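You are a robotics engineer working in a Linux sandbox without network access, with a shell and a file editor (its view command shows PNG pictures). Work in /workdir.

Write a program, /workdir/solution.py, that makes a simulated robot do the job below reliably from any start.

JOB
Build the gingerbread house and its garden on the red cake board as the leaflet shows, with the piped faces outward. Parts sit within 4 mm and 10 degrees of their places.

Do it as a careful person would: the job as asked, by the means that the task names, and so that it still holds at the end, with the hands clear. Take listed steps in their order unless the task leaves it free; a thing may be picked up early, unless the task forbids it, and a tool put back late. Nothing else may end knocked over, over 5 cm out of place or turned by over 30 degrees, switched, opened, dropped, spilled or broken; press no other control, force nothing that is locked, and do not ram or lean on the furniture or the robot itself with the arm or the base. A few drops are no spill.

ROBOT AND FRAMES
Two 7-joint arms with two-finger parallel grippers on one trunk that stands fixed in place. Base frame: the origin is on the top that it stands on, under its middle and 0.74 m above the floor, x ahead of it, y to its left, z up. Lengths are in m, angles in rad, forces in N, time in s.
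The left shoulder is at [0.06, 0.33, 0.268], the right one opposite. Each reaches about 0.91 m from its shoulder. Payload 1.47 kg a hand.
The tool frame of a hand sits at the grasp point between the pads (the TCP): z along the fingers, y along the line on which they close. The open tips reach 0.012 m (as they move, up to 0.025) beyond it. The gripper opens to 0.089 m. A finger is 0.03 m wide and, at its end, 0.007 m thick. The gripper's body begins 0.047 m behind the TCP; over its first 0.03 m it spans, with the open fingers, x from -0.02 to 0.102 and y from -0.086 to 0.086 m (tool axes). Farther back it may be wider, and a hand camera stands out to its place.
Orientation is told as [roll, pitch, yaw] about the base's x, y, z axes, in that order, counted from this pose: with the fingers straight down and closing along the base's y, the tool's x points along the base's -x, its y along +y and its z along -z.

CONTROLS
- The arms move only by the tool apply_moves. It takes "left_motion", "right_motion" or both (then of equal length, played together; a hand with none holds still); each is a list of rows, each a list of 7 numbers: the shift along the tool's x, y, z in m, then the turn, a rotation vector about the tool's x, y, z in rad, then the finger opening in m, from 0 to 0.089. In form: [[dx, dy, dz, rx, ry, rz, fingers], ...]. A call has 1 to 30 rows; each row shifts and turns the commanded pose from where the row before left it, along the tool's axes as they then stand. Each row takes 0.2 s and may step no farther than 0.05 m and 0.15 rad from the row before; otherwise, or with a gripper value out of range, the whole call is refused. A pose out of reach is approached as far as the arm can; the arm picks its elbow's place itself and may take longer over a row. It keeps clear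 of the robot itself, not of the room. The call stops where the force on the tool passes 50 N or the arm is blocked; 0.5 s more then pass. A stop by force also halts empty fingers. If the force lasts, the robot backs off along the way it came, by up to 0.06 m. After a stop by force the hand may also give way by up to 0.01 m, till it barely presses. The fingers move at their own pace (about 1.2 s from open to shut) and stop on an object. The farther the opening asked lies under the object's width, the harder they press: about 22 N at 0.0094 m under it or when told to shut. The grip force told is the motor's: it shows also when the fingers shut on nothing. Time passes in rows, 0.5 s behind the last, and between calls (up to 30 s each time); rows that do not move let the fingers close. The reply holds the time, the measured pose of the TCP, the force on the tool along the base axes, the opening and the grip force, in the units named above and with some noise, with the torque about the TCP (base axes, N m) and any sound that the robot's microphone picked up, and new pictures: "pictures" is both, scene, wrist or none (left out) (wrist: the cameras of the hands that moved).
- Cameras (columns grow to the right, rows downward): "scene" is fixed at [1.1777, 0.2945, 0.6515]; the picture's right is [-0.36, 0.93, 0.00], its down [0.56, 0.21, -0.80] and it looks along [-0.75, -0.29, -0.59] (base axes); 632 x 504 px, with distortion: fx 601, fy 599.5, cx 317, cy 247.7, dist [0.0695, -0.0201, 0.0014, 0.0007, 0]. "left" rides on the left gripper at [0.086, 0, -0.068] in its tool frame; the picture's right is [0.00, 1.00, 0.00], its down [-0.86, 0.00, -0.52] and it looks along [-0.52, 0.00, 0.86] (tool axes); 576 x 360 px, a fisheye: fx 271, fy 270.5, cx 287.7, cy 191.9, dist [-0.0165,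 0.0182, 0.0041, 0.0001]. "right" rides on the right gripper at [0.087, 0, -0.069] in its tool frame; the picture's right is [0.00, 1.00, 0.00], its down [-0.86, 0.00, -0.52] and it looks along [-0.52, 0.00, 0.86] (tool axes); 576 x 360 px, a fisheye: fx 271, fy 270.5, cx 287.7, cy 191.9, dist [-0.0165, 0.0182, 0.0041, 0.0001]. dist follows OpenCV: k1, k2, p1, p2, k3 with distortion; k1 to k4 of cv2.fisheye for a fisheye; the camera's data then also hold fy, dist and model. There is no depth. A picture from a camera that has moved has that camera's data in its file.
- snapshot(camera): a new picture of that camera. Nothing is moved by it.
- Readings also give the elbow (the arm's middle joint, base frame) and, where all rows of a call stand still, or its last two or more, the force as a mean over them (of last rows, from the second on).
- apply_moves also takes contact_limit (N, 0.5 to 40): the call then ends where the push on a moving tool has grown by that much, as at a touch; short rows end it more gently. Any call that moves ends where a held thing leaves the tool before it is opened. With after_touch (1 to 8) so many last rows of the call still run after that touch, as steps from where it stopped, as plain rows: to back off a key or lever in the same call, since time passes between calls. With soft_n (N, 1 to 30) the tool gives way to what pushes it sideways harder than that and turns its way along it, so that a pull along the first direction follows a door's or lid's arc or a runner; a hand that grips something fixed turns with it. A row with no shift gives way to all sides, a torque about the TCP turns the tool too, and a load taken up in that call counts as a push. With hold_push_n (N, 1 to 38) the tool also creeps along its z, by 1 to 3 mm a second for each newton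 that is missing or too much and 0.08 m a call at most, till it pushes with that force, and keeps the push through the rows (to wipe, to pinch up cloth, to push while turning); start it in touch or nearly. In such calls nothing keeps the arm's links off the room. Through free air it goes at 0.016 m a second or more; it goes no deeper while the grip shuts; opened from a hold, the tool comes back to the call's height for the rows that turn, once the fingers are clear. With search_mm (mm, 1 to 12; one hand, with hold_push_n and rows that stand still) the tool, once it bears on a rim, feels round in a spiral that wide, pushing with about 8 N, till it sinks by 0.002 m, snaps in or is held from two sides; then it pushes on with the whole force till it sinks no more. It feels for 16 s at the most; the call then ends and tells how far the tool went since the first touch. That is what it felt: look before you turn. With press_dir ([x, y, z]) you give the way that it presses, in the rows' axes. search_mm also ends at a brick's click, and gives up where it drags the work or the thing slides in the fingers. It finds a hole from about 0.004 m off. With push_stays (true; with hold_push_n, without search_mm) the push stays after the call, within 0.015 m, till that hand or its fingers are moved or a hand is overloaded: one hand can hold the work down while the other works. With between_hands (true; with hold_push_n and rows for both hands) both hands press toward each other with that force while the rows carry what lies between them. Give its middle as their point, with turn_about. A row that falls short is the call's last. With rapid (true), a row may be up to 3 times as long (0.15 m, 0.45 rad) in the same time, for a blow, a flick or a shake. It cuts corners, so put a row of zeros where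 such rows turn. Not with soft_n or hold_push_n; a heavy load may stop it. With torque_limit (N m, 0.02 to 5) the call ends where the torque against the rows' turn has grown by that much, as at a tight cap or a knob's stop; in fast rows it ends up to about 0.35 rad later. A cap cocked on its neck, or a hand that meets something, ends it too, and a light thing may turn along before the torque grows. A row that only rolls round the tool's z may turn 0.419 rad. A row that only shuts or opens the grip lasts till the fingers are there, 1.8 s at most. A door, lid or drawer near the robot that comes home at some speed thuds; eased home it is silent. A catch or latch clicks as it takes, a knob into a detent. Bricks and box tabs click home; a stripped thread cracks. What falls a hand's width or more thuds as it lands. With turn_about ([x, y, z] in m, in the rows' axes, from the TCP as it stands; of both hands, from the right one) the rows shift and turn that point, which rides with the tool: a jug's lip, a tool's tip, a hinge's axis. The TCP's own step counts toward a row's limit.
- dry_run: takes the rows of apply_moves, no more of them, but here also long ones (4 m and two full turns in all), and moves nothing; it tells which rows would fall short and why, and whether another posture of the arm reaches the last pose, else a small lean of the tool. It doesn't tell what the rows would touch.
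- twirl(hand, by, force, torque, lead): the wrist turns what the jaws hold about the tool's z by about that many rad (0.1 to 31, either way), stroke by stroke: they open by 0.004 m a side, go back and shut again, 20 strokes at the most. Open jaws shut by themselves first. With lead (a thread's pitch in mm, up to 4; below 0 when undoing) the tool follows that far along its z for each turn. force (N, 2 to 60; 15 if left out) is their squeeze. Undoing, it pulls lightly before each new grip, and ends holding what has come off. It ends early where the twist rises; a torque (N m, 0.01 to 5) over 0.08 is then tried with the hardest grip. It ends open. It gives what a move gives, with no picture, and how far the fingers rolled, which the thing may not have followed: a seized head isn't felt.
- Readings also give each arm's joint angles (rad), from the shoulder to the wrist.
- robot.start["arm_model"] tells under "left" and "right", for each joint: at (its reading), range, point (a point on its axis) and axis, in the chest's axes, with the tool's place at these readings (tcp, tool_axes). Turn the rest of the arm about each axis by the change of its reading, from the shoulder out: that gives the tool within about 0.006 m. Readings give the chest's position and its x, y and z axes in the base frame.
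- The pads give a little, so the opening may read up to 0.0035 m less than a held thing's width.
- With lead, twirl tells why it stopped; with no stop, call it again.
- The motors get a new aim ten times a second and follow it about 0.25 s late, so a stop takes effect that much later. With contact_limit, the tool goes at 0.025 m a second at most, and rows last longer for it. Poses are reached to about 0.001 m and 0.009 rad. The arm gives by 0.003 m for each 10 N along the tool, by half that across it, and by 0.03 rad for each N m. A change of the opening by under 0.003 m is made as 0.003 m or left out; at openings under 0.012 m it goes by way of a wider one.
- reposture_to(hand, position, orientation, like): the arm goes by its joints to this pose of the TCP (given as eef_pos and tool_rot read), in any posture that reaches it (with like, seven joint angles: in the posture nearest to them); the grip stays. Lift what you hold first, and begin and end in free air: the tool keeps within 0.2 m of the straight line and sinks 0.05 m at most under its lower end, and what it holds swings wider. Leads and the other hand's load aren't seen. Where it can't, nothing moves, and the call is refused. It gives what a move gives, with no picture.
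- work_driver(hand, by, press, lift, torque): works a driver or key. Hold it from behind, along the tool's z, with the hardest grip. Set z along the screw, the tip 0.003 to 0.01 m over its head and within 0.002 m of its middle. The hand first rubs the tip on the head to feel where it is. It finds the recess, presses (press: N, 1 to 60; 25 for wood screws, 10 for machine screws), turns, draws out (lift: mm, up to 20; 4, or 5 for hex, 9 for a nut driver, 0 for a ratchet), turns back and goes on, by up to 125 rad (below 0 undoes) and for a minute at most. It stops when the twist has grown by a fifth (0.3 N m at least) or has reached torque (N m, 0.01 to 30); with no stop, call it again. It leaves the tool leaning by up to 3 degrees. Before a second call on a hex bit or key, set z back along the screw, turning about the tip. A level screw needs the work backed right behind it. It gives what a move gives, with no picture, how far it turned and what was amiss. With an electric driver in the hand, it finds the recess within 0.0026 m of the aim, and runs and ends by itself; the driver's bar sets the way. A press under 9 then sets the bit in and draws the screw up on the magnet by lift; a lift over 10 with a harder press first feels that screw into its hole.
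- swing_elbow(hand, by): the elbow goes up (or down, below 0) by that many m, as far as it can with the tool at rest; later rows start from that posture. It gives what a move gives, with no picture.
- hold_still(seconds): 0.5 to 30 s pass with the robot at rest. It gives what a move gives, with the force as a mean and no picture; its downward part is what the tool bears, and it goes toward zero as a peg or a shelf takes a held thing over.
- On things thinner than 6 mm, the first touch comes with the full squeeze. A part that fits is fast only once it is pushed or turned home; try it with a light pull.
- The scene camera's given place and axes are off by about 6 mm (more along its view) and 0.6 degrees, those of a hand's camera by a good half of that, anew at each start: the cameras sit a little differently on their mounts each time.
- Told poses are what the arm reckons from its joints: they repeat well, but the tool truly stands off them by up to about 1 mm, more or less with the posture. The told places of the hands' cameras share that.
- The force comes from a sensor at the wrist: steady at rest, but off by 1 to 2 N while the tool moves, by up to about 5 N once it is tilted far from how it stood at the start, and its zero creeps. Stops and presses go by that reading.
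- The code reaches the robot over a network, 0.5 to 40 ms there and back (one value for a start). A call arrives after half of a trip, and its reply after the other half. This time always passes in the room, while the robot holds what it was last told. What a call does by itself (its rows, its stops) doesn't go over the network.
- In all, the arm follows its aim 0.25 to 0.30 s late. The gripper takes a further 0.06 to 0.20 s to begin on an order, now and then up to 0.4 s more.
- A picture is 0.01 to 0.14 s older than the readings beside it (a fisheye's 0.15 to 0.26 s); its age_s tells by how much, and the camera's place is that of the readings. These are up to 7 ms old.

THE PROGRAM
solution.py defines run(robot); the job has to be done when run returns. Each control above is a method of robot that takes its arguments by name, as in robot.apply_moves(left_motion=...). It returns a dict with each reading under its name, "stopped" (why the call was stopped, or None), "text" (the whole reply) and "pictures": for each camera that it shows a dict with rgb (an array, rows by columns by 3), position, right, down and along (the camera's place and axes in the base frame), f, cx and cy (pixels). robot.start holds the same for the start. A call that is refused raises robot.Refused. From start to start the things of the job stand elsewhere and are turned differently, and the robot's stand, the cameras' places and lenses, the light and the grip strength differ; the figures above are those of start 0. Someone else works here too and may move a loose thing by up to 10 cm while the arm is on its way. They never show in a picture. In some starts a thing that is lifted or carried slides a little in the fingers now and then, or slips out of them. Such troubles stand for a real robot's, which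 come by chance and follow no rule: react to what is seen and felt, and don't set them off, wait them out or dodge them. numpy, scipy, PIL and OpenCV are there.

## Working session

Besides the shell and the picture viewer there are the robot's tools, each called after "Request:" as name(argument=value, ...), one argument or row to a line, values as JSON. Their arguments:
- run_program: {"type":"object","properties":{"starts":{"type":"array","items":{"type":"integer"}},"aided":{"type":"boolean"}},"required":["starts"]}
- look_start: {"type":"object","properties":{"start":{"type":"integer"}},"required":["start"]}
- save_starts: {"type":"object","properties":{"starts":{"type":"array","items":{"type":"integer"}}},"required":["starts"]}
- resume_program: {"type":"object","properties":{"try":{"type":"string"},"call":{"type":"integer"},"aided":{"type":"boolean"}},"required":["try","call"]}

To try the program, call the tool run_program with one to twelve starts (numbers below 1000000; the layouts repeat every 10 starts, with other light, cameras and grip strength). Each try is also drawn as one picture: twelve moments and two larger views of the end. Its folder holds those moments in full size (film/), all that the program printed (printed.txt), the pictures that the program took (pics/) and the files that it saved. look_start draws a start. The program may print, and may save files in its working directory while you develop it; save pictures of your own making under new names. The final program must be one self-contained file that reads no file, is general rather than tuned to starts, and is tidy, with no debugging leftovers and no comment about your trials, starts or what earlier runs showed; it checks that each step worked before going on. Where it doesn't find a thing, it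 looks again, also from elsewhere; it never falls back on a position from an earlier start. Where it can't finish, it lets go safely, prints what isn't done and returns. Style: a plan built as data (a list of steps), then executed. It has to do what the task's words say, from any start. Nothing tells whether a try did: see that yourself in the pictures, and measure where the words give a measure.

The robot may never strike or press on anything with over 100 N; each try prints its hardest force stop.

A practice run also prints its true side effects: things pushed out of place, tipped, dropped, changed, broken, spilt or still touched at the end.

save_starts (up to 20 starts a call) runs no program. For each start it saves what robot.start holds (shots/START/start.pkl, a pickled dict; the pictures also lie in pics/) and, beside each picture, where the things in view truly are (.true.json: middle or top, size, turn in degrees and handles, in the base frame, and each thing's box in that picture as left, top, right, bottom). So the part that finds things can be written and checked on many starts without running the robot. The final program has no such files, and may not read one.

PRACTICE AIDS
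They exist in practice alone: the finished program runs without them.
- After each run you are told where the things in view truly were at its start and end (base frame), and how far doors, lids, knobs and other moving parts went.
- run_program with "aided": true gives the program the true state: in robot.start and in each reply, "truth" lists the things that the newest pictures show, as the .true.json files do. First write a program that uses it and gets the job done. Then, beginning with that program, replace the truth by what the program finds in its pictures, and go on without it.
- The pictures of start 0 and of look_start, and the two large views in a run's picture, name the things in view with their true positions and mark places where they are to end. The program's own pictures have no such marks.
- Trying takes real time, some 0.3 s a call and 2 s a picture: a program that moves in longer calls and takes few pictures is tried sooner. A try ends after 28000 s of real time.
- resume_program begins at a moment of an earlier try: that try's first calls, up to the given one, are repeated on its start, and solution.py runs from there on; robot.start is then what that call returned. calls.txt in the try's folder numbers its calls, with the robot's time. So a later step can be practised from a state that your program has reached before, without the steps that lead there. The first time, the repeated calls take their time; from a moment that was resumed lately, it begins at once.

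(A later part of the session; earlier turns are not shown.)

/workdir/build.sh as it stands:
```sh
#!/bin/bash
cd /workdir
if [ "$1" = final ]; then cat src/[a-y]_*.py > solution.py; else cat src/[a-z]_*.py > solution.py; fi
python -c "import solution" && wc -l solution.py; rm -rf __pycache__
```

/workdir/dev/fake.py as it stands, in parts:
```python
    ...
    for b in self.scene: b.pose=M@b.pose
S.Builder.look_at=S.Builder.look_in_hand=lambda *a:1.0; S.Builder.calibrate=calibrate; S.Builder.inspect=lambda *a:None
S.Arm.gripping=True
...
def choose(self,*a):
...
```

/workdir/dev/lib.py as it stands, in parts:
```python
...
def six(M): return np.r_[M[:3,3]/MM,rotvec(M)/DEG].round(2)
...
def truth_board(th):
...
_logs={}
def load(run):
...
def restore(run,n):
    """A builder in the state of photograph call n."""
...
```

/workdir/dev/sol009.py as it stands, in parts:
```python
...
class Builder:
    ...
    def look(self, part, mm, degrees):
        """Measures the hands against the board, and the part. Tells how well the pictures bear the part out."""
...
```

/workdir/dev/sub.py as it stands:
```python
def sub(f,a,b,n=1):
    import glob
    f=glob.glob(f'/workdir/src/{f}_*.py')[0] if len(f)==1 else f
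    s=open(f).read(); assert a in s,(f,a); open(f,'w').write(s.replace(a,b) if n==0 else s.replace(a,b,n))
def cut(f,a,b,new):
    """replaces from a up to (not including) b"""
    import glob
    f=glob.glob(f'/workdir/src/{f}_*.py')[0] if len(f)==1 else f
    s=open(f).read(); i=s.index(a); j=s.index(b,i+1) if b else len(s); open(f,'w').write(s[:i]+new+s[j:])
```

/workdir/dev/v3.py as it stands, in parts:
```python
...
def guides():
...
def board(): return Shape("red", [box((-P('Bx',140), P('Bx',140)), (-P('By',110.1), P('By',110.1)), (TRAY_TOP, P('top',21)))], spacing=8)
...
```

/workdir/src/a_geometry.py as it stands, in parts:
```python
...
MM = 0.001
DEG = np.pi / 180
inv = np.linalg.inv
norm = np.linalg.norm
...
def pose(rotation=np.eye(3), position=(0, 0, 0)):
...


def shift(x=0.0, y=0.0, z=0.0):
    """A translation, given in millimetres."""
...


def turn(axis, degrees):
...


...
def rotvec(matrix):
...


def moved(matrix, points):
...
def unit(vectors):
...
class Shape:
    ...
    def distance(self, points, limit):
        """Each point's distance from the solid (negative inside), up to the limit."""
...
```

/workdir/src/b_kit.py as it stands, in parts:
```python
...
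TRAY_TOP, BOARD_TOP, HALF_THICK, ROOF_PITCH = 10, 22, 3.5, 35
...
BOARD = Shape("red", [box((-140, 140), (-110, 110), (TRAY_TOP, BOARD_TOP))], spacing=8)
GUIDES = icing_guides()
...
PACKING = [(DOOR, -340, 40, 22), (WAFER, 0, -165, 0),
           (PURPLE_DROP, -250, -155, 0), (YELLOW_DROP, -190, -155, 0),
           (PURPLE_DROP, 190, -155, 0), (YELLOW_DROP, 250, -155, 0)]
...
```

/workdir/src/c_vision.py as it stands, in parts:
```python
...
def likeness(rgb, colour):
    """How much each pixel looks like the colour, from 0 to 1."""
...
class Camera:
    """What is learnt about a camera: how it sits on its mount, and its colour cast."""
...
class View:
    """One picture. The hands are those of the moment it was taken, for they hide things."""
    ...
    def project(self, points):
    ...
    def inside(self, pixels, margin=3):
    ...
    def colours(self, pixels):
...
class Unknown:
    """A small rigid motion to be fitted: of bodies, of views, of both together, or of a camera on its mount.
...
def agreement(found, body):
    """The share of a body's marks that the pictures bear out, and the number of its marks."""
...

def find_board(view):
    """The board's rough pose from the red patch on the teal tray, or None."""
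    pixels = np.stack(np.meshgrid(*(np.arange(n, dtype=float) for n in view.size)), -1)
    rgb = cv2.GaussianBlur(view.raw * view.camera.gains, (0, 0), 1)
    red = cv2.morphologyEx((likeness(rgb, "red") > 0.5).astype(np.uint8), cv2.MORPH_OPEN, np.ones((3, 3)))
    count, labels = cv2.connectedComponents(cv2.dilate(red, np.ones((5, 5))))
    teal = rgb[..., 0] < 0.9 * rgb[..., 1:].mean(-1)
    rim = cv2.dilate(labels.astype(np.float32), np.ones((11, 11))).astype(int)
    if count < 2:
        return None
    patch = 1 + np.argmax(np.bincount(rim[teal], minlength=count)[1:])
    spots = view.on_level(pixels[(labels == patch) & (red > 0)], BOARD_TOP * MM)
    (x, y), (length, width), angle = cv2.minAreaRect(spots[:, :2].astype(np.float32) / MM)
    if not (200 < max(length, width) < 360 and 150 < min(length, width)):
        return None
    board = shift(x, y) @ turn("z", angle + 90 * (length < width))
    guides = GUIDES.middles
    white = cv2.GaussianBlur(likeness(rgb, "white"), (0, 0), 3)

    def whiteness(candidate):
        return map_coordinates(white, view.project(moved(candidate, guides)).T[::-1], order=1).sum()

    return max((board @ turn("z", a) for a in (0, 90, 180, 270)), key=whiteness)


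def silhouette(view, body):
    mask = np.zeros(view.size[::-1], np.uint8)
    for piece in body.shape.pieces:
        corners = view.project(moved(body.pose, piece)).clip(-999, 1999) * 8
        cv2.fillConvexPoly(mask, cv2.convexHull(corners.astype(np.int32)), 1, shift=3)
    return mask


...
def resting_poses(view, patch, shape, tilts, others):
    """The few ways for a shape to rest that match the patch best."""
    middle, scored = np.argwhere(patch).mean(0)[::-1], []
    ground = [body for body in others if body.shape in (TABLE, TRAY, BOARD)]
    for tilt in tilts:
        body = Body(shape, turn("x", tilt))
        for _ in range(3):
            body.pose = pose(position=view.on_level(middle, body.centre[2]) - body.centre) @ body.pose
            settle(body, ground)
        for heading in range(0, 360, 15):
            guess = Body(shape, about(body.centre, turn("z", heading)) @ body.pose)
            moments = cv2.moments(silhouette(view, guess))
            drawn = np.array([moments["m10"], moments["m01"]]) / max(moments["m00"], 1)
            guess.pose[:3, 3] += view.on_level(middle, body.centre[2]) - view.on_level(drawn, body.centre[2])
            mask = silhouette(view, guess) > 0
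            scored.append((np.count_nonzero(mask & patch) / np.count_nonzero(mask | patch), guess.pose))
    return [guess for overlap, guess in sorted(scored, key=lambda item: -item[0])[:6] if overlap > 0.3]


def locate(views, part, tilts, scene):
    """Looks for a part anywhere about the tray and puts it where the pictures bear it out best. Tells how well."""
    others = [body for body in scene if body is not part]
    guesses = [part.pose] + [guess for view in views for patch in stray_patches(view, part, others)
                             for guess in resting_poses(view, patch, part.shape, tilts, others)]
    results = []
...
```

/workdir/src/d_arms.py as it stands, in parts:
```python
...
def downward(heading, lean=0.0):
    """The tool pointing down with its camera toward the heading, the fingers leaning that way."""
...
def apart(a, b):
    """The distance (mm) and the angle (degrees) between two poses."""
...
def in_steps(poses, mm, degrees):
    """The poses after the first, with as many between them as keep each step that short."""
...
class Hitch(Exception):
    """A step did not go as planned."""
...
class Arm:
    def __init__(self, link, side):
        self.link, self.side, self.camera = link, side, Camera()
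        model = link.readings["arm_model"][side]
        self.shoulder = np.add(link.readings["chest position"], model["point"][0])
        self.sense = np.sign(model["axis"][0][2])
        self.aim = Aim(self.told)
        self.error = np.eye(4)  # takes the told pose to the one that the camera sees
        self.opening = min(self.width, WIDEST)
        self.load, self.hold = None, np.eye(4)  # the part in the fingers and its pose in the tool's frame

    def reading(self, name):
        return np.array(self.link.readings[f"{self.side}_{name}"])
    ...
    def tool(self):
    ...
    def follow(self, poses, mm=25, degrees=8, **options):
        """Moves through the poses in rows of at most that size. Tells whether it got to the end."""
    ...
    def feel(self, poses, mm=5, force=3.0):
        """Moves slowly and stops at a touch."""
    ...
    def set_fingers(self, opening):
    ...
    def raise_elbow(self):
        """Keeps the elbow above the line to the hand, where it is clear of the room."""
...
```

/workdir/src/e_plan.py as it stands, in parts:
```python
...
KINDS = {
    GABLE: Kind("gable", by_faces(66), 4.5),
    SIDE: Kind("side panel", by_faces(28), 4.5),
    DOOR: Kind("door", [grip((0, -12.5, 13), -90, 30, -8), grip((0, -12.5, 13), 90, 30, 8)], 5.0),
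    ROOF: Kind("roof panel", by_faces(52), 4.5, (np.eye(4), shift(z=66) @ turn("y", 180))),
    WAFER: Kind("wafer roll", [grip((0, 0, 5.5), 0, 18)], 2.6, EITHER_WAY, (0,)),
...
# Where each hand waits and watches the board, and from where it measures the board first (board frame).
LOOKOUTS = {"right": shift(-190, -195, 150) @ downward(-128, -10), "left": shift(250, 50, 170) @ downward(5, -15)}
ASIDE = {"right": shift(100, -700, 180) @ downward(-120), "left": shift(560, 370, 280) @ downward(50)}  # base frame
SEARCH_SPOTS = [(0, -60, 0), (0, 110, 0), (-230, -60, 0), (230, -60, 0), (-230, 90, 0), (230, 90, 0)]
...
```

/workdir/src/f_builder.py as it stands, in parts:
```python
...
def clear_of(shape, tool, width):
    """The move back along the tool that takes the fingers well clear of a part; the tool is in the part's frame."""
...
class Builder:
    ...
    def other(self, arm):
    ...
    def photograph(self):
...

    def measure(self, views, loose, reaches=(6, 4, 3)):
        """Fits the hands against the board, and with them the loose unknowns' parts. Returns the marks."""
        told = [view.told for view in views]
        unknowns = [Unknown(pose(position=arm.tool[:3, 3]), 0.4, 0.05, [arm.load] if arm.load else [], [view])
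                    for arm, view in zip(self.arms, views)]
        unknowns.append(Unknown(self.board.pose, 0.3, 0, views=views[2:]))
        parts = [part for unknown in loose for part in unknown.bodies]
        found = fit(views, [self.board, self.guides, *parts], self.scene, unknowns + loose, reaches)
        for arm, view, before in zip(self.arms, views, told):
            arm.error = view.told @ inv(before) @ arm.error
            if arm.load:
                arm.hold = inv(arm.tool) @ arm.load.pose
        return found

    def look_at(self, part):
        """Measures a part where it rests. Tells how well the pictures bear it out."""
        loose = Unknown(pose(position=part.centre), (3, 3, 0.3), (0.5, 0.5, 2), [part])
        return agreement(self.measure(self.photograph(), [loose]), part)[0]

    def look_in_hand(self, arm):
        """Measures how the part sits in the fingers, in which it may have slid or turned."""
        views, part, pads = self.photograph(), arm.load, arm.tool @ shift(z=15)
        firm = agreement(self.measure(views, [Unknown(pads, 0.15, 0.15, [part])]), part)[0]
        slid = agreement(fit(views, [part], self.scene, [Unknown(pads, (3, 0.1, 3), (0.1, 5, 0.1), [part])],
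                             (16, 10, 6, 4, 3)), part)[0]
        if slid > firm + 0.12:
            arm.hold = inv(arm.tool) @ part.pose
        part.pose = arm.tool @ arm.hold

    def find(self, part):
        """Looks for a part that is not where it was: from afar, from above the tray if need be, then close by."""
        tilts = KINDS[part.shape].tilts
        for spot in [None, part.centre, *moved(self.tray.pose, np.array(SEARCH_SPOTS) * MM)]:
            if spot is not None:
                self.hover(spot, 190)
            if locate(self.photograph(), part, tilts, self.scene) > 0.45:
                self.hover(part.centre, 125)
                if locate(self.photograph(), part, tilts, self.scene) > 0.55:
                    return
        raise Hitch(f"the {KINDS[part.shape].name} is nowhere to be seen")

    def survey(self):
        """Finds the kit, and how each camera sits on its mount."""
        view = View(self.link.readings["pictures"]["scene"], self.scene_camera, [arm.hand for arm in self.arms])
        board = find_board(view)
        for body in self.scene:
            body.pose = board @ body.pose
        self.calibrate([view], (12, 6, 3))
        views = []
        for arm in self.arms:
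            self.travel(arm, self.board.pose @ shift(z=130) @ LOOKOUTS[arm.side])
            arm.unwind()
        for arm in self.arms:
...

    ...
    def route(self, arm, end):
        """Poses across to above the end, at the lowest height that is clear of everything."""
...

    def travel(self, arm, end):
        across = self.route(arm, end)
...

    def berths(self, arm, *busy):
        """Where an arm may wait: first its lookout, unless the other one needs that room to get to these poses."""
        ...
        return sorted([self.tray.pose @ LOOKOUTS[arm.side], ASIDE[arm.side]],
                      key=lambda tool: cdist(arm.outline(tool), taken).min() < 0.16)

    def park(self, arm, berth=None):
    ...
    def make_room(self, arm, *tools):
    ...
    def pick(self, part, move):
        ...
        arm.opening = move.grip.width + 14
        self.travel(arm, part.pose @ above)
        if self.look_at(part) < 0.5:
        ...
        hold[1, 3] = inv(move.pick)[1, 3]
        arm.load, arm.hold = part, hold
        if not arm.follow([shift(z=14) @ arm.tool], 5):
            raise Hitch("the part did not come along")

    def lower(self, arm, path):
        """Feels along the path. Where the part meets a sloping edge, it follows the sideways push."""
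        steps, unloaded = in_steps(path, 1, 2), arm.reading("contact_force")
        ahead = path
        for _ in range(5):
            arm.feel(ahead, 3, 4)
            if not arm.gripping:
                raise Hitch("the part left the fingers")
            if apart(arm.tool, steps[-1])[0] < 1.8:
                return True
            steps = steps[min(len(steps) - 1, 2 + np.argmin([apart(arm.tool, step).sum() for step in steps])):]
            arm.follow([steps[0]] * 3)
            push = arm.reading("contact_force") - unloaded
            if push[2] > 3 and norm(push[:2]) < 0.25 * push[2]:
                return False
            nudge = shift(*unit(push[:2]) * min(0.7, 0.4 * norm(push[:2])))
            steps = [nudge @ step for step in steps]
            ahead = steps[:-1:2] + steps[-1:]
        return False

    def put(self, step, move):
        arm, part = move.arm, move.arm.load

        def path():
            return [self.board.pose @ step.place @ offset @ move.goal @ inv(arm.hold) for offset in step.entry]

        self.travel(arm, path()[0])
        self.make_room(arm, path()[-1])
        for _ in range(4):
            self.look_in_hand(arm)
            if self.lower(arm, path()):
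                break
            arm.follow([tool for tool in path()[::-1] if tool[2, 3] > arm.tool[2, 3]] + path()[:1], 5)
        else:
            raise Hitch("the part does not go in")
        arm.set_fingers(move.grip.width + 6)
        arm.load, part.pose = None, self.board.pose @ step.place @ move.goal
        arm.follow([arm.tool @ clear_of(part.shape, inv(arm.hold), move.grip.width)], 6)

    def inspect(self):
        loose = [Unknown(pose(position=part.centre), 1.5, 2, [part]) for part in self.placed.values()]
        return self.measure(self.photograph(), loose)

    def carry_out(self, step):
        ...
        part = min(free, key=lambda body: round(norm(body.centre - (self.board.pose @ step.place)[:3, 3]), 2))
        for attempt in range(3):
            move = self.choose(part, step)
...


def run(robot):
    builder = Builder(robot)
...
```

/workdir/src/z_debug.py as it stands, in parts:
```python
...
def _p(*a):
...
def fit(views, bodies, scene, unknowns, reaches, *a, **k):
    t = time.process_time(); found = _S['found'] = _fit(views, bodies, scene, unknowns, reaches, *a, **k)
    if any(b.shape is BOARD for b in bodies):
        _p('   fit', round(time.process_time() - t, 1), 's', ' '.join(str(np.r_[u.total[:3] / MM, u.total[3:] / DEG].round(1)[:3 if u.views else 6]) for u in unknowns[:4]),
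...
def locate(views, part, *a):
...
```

View /workdir/v/b.png

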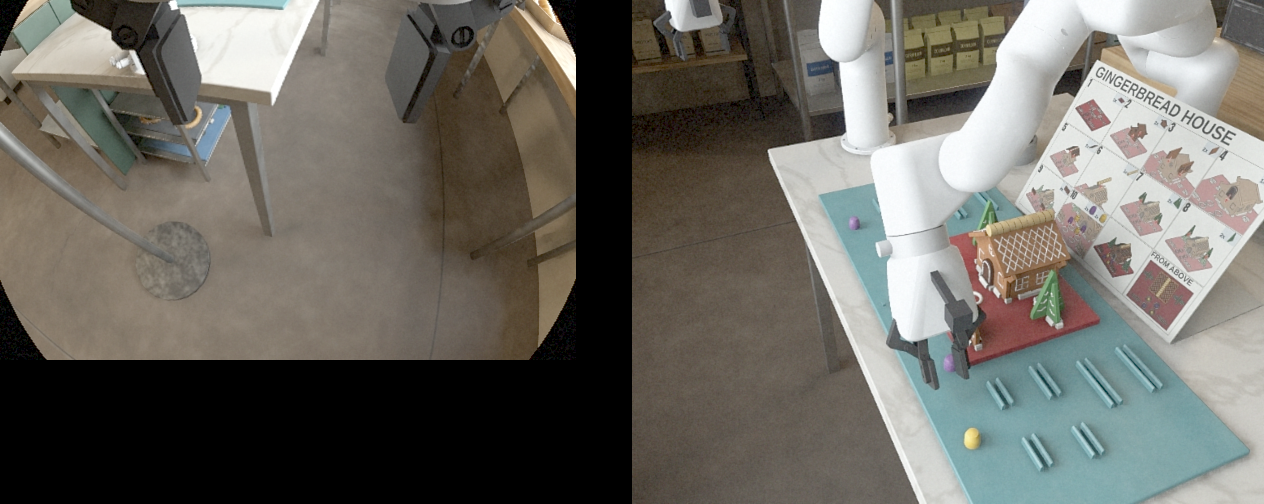

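View /workdir/v/a.png

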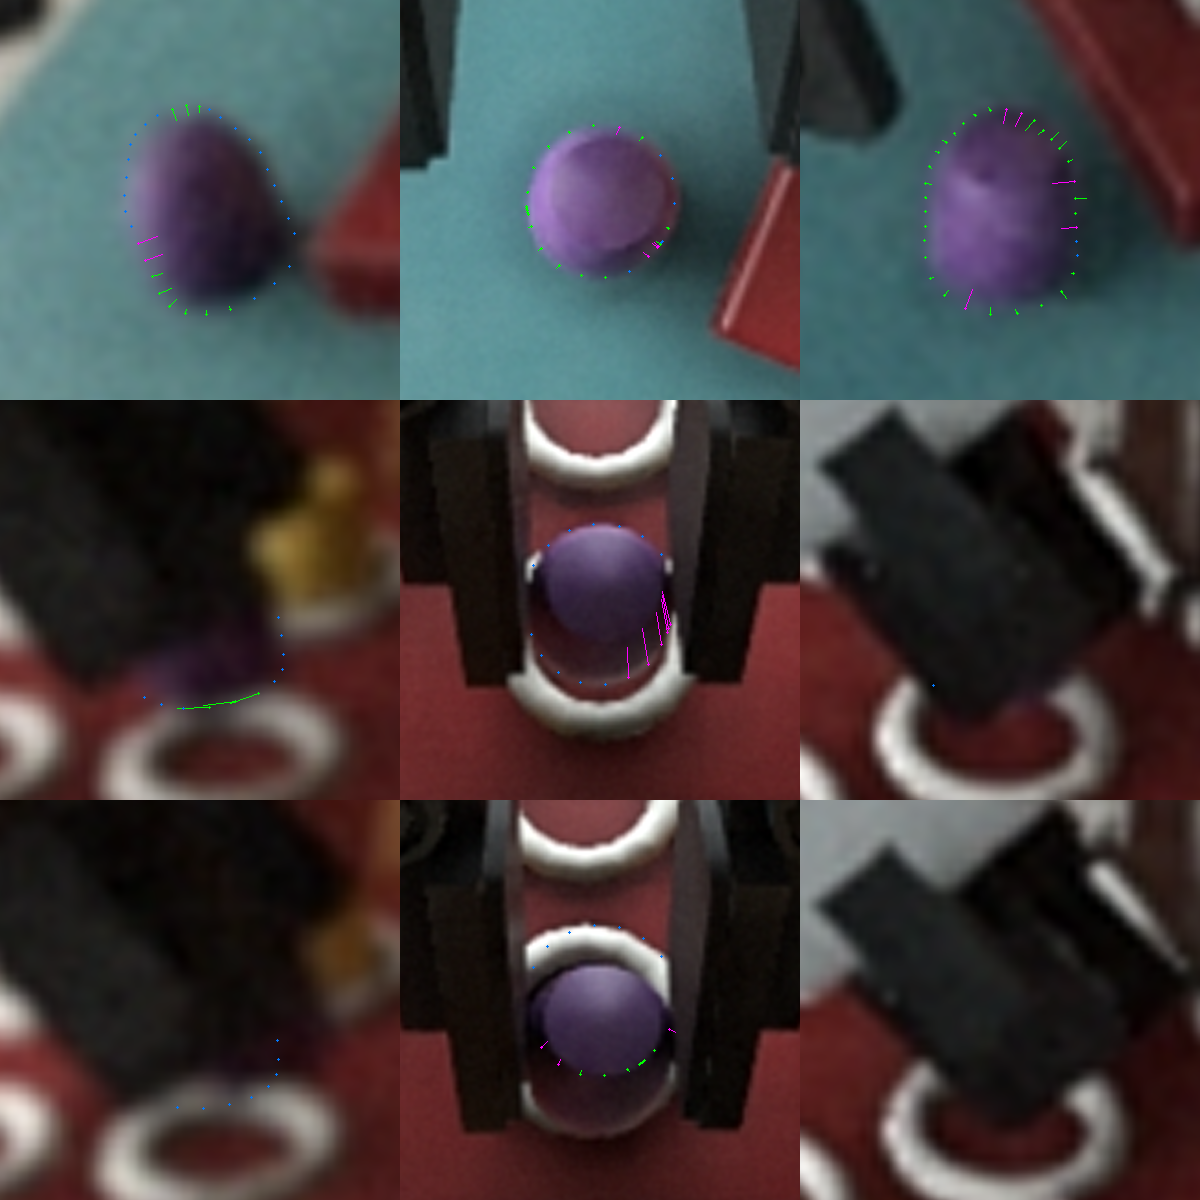

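```bash
cd /workdir/dev && cat > scan.py <<'E'
# scan.py runs... : believed against true places of held parts, and true jumps of things
from lib import *
import lib
for run in sys.argv[1:]:
    try: start,log=load(run)
    except Exception as e: continue
    out=[]
    for n,(c,a,r) in enumerate(log,1):
        if isinstance(r,str) or 'state' not in a or 'truth' not in r: continue
        st=a['state']; th=r['truth']['things'] if isinstance(r['truth'],dict) else r['truth']
        for k in st['loads']:
            if k is None: continue
            shape=PACKING[k][0]; P=moved(st['poses'][k],shape.corners); c=(P.min(0)+P.max(0))/2
            t=min(th,key=lambda t:norm(np.array(t['centre'])-c)); d=(np.array(t['centre'])-c)@st['board'][:3,:3]/MM
            if norm(d)<15: out.append('%d %s %s'%(n,KINDS[shape].name[:4],' '.join('%.0f'%x for x in d)))
    print(run,' | '.join(out)); lib._logs.clear()
E
python - <<'E'
import pickle
s,l=pickle.load(open('/workdir/runs/014_start3/log.pkl','rb'))
t=[r for c,a,r in l if 'truth' in r][-1]['truth']; print(type(t), t[:3] if isinstance(t,list) else t.keys())
E
python scan.py $(ls ../runs | grep -E '^01[0134]')
```

```text
<class 'list'> [{'name': 'red cake board', 'centre': [0.42, 0.032, 0.02], 'size': [0.28, 0.22, 0.02], 'yaw': 44.0, 'tilt': 0, 'foot_top_z': [0.01, 0.03]}, {'name': 'gingerbread gable', 'centre': [0.42, 0.032, 0.07], 'size': [0.137, 0.007, 0.095], 'yaw': 44.0, 'tilt': 0, 'foot_top_z': [0.022, 0.117]}, {'name': 'gingerbread gable', 'centre': [0.361, 0.092, 0.07], 'size': [0.137, 0.007, 0.095], 'yaw': -136.0, 'tilt': 0, 'foot_top_z': [0.022, 0.117]}]
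010_start0 37 gabl 0 -1 0 | 51 gabl 0 -0 -0 | 54 gabl -0 -0 1 | 68 side 0 -0 0 | 83 side 0 -1 1 | 99 door 0 -1 -0 | 102 door 0 -1 2 | 116 roof -0 0 -0 | 133 roof 0 -1 0 | 149 wafe 0 -0 1
010_start3 37 gabl -0 -1 1 | 40 gabl 1 -1 2 | 43 gabl 1 -0 1 | 46 gabl 1 -1 2
010_start5 37 gabl 1 -0 -1 | 40 gabl 1 -0 1 | 43 gabl -0 -0 1 | 57 gabl 0 0 -0 | 71 side 0 -0 0 | 87 side -1 -0 0 | 103 door -0 -0 -0 | 117 roof -1 -1 0 | 134 roof -0 1 -0 | 148 wafe -0 0 -0
010_start7 
011_start0 
011_start2 
011_start5 
013_start0 47 gabl 0 -0 -0 | 64 gabl 0 0 -0 | 84 side 0 -0 0 | 104 side -0 -0 0 | 123 door -0 -1 0
013_start2 48 gabl 0 -0 -0 | 64 gabl 0 -1 -0 | 80 side -0 -0 1 | 102 side 0 -0 1
013_start3 45 gabl 1 -0 0 | 61 gabl -1 0 0 | 79 side -0 -0 1 | 98 side -1 1 -0 | 117 door 0 0 -0
013_start7 50 gabl 0 0 1 | 66 gabl 1 0 -0
014_start0 40 gabl -0 -0 1 | 58 gabl -0 -1 -1 | 76 side 0 -0 0 | 93 side -0 -1 1 | 112 door -0 -1 1 | 130 roof -1 -0 1 | 149 roof 0 -0 1 | 165 wafe -0 0 1 | 189 fork 0 -0 0 | 207 fork -0 -1 0 | 228 poin 1 0 -0 | 245 poin -0 0 -0 | 261 fenc -0 -0 -1 | 277 fenc 0 -1 -1 | 293 yell -0 -1 0 | 327 purp -0 0 2 | 335 purp -0 5 4 | 343 purp 0 6 5 | 351 purp 0 6 5
014_start2 41 gabl 1 -1 -1 | 57 gabl 0 -1 -0 | 73 side 0 -0 1 | 91 side 1 -1 -0
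014_start3 40 gabl 1 -0 0 | 56 gabl -0 1 0 | 72 side -0 -0 1 | 89 side 0 0 0 | 108 door -1 -0 0 | 124 roof 0 1 -0 | 142 roof 0 -0 -0 | 158 wafe -1 1 1 | 181 fork -0 0 0 | 198 fork 0 -1 1 | 221 poin 1 -0 0 | 238 poin 1 0 -0 | 254 fenc -0 -1 -1 | 270 fenc -1 -1 -1 | 286 yell 0 -1 1
014_start7 40 gabl 1 0 0 | 56 gabl 2 0 -0 | 75 side 1 0 -0 | 82 side -0 -0 -3 | 101 side 1 -1 -1 | 106 side 0 -0 0 | 110 side -0 -1 0 | 114 side 0 -0 -0
```

```bash
cd /workdir/dev && cat > e7.py <<'E'
from sub import *
cut('c','def find_board','def silhouette','''def board_guess(views, headings):
    """The board's rough pose: its pattern is sought in a map, as from above, of what looks red and what teal."""
    cell, half = 4, 200

    def grid(xs, ys):
        return np.stack(np.broadcast_arrays(xs, ys[:, None], BOARD_TOP + 2), -1) * MM

    table = grid(np.arange(-100, 1100, cell), np.arange(-700, 700, cell))
    redness = np.zeros(table.shape[:2], np.float32)
    for view in views:
        pixels = view.project(table)
        rgb = view.colours(pixels)
        redness += (likeness(rgb, "red") - likeness(rgb, "teal")) * view.inside(pixels)
    spots = grid(*[np.arange(-half, half + 1, cell)] * 2)
    outside = (np.abs(spots) - BOARD.high)[..., :2].max(-1)
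    iced = GUIDES.distance(spots.reshape(-1, 3), 2 * MM).reshape(outside.shape) < MM
    pattern = (2 * (outside < 0) - (outside < 20 * MM) - 3 * iced).astype(np.float32)
    matches = []
    for heading in headings:
        turned = cv2.warpAffine(pattern, cv2.getRotationMatrix2D((half / cell,) * 2, -float(heading), 1), pattern.shape)
        _, score, _, (column, row) = cv2.minMaxLoc(cv2.matchTemplate(redness, turned, cv2.TM_CCORR))
        matches.append((score, shift(*table[row, column, :2] / MM + half) @ turn("z", heading)))
    return max(matches, key=lambda match: match[0])[1]


''')
E
python e7.py; cat > t8.py <<'E'
from lib import *
for k in range(20):
    s=pickle.load(open(f'/workdir/shots/{k}/start.pkl','rb')); B=truth_board(json.load(open(f'/workdir/shots/{k}/pics/000_scene.true.json'))['things'])
    t=time.time(); g=board_guess([View(s['pictures']['scene'],Camera())],range(0,360,3)); t=time.time()-t
    print(k,six(inv(B)@g)[[0,1,5]],round(t,2),end=' | ')
print()
for run in ('014_start3','014_start7'):
  start,log=load(run)
  for n,(c,a,r) in enumerate(log,1):
    if 'state' in a and n%3==0:
        b=restore(run,n); g=board_guess(b.photograph(),np.arange(-30,31,3)+45); print(n,six(inv(b.board.pose)@g)[[0,1,5]].round(),end=' ')
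  print()
E
python t8.py
```

```text
0 [-14.17   5.13   0.47] 0.2 | 1 [ 12.42 -14.36   1.41] 0.19 | 2 [-9.89 -0.62  0.94] 0.19 | 3 [-14.18  -2.87   0.73] 0.19 | 4 [-5.12 -8.24 -0.1 ] 0.19 | 5 [  7.57 -15.44  -1.08] 0.2 | 6 [-0.39 -1.78 -0.46] 0.2 | 7 [12.57 -5.29 -1.04] 0.21 | 8 [11.46  1.64  1.59] 0.18 | 9 [-10.39  -2.27   0.45] 0.19 | 10 [-8.47 -0.48  0.47] 0.2 | 11 [-24.82   4.53   1.41] 0.19 | 12 [10.    1.5   0.94] 0.19 | 13 [ 0.   -5.52  0.73] 0.19 | 14 [ 3.38  0.23 -0.1 ] 0.19 | 15 [-7.03 -1.78  1.92] 0.21 | 16 [-6.09 -7.39 -0.46] 0.19 | 17 [  4.57 -19.71  -1.04] 0.19 | 18 [ -3.03 -12.15   1.59] 0.25 | 19 [-7.67 11.89  0.45] 0.25 | 
30 [2. 2. 0.] 33 [-0.  0.  1.] 72 [-0.  0.  1.] 96 [-0.  0.  1.] 108 [-0.  0.  1.] 114 [-0.  0.  1.] 117 [-0.  0.  1.] 135 [-0.  0.  1.] 165 [-0.  0.  1.] 198 [-0.  0.  1.] 228 [-0.  0.  1.] 231 [-0.  0.  1.] 270 [-0.  0.  1.] 276 [-0.  0.  1.] 279 [-0.  0.  1.] 318 [ 3. -3.  1.] 324 [-0.  0.  1.] 327 [-3. -3.  1.] 
30 [-5. -2. -1.] 33 [ 1.  0. -1.] 75 [ 1.  0. -1.] 114 [15.  4. -1.] 
```

```bash
cd /workdir/dev && cat > e7.py <<'E'
from sub import *
sub('e','downward(-128, -10)','downward(-128, -22)'); sub('e','downward(5, -15)','downward(5, -22)')
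sub('e','shift(100, -700, 180) @ downward(-120)','shift(-20, -880, 200) @ downward(-120)')
sub('f','.min() < 0.16','.min() < 0.18')
sub('f','''    def measure(self, views''','''    def look(self):
        """Takes pictures and follows the board in them, with all that stands on it."""
        views, riders = self.photograph(), [self.board, self.guides, *self.placed.values()]
        heading = rotvec(self.board.pose)[2] / DEG
        for reaches in ((6, 3), (12, 6, 3, 3)):
            loose = Unknown(self.board.pose, (5, 5, 0), (0, 0, 2), riders)
            found = fit(views, [self.board, self.guides], self.scene, [loose], reaches)
            if agreement(found, self.guides)[0] > 0.6:
                return views
            motion = board_guess(views, heading + np.arange(-45, 46, 3)) @ inv(self.board.pose)
            for body in riders:
                body.pose = motion @ body.pose
        raise Hitch("the board is not to be seen")

    def measure(self, views''')
sub('f','self.measure(self.photograph(), [loose])','self.measure(self.look(), [loose])')
cut('f','        views, part, pads = self.photograph()','    def find(','''        views, part, pads = self.look(), arm.load, arm.tool @ shift(z=15)
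        firm, _ = agreement(self.measure(views, [Unknown(pads, 0.15, 0.15, [part])]), part)
        slid, count = agreement(fit(views, [part], self.scene, [Unknown(pads, (3, 0.1, 3), (0.1, 5, 0.1), [part])],
                                    (16, 10, 6, 4, 3)), part)
        if slid > 0.55 and (slid - firm) * count > 12:
            arm.hold = inv(arm.tool) @ part.pose
        part.pose = arm.tool @ arm.hold

''')
sub('f','locate(self.photograph()','locate(self.look()',0)
sub('f','find_board(view)','board_guess([view], range(0, 360, 3))')
cut('f','    def travel(','    def berths(','''    def cross(self, arm, end):
        """Goes over everything to above the end. Tells how many mm are left to go down."""
        across = self.route(arm, end)
        if not arm.follow(across, 20 if arm.load else 35):
            raise Hitch("the hand was held up on its way")
        arm.raise_elbow()
        return apart(across[-1], end)[0]

    def travel(self, arm, end):
        if self.cross(arm, end) > 0.5 and not arm.feel([end]):
            raise Hitch("the hand met something on its way down")

    def approach(self, arm, target):
        """Travels to the pose that target() gives, with a look at the board before going down."""
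        for _ in range(3):
            end = target()
            if self.cross(arm, end) > 15:
                self.look()
            if apart(end, target())[0] < 4:
                break
        if not arm.feel([target()]):
            raise Hitch("the hand met something on its way down")

''')
sub('f','self.travel(arm, part.pose @ above)','self.approach(arm, lambda: part.pose @ above)')
sub('f','''        arm.load, arm.hold = part, hold
''','''        arm.load, arm.hold, arm.origin = part, hold, arm.tool
''')
sub('d','''pose in the tool's frame
''','''pose in the tool's frame
        self.origin = None  # where the tool stood when it took the part
''')
cut('f','    def lower(','    def inspect(','''    def lower(self, arm, path):
        """Feels along the path; where the part meets a sloping edge, it follows the sideways push.
        Tells whether the part got in between its guides."""
        steps, unloaded = in_steps(path, 1, 2), arm.reading("contact_force")
        ahead = path
        for _ in range(5):
            arm.feel(ahead, 3, 4)
            if not arm.gripping:
                raise Hitch("the part left the fingers")
            if apart(arm.tool, steps[-1])[0] < 1.8:
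                break
            steps = steps[min(len(steps) - 1, 2 + np.argmin([apart(arm.tool, step).sum() for step in steps])):]
            arm.follow([steps[0]] * 3)
            push = arm.reading("contact_force") - unloaded
            if push[2] > 8 or push[2] > 3 and norm(push[:2]) < 0.25 * push[2]:
                break
            nudge = shift(*unit(push[:2]) * min(0.7, 0.4 * norm(push[:2])))
            steps = [nudge @ step for step in steps]
            ahead = steps[:-1:2] + steps[-1:]
        return apart(arm.tool, steps[-1])[0] < 4

    def put(self, step, move):
        arm, part = move.arm, move.arm.load

        def path():
            return [self.board.pose @ step.place @ offset @ move.goal @ inv(arm.hold) for offset in step.entry]

        for _ in range(4):
            if apart(arm.tool, path()[0])[0] > 15:
                self.approach(arm, lambda: path()[0])
                self.make_room(arm, path()[-1])
            self.look_in_hand(arm)
            entry = path()
            if apart(arm.tool, entry[0])[0] > 15:
                continue
            seated = self.lower(arm, entry)
            self.look()
            if seated and apart(entry[-1], path()[-1])[0] < 2:
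                self.release(arm)
                part.pose = self.board.pose @ step.place @ move.goal
                return
            arm.follow([pose(position=(0, 0, entry[0][2, 3] - arm.tool[2, 3])) @ arm.tool], 5)
        raise Hitch("the part does not go in")

    def release(self, arm):
        part, width = arm.load, arm.width
        arm.set_fingers(width + 6.5)
        arm.load = None
        arm.follow([arm.tool @ clear_of(part.shape, inv(arm.hold), width)], 6)

    def back_out(self, arm):
        """Sets what the hand holds back where it was taken, and gets the fingers clear."""
        if arm.load and arm.gripping:
            arm.raise_elbow()
            self.travel(arm, shift(z=20) @ arm.origin)
            self.lower(arm, [arm.tool, arm.origin])
            self.release(arm)
        else:
            arm.load = None
            arm.set_fingers(max(arm.width, arm.opening) + 8)
            arm.follow([arm.tool @ shift(z=-50)], 6)

''')
sub('f','self.measure(self.photograph(), loose)','self.measure(self.look(), loose)')
cut('f','        for attempt in range(3):','def run(','''        for _ in range(3):
            move = self.choose(part, step)
            try:
                self.pick(part, move)
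                self.put(step, move)
                self.placed[step] = part
            except Hitch:
                self.back_out(move.arm)
            self.park(move.arm)
            self.park(self.other(move.arm))
            self.inspect()
            if step in self.placed:
                return
            self.find(part)
        raise Hitch("the part does not stay in its place")


''')
sub('z',"    if any(b.shape is BOARD for b in bodies):","    if len(unknowns) == 1:\n        if bodies[0].shape is not BOARD and unknowns[0].spread[1] < 2e-4: _p('   wide', np.r_[unknowns[0].total[:3] / MM, unknowns[0].total[3:] / DEG].round(1), '%.2f/%d' % agreement(found, bodies[0]))\n        elif bodies[0].shape is BOARD and (agreement(found, bodies[1])[0] < .7 or norm(unknowns[0].total[:3]) > 1e-3): _p('   BOARD', unknowns[0].total / MM, agreement(found, bodies[1]))\n    elif any(b.shape is BOARD for b in bodies):")
sub('/workdir/dev/fake.py',"S.Builder.look_at=","S.Builder.look=S.Builder.look_at=")
E
python e7.py; cd ..; ./build.sh; cd dev; python fake.py 2; grep -E "HITCH|Trace|move" /tmp/log.txt | cut -c1-30 | tr '\n' ' '; tail -3 /tmp/log.txt
```

```text
1334 solution.py
real 11 cpu 12
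[ 26   59.5]   move left [  0. [ 40   83.6]   move left [  0. [ 54  110.3]   move right [  0 [ 69  138.7]   move left [ -0. [ 85  177.0]   move left [   0 [100  214.6]   move left [ -0. [115  241.6]   move left [  0. [129  266.5]   move right [  0 [145  299.2]   move left [   0 [161  331.9]   move left [   0 [176  360.9]   move left [   0 [192  396.0]   move left [   0 [206  421.9]   move right [    [220  439.4]   move left [   0 [234  460.1]   move right [    [248  478.8]   move left [   0 [262  500.9]   move right [    [276  519.4]   move left [   0 [288  538.0]       apply l 5  [ 27.  -75.   82.1] q [ 0.   0.   0.   0.   0.   0.  -0.1] F [0. 0. 0.] w 26.0 0.0  
[289  541.5]       apply l 15  [250.  50. 170.] q [0.  0.  0.  0.  0.  0.  1.1] F [0. 0. 0.] w 89.0 0.0  
[289  541.5] PLACED front right drop [-0. -0. -0.  0.  0. -0.]
```

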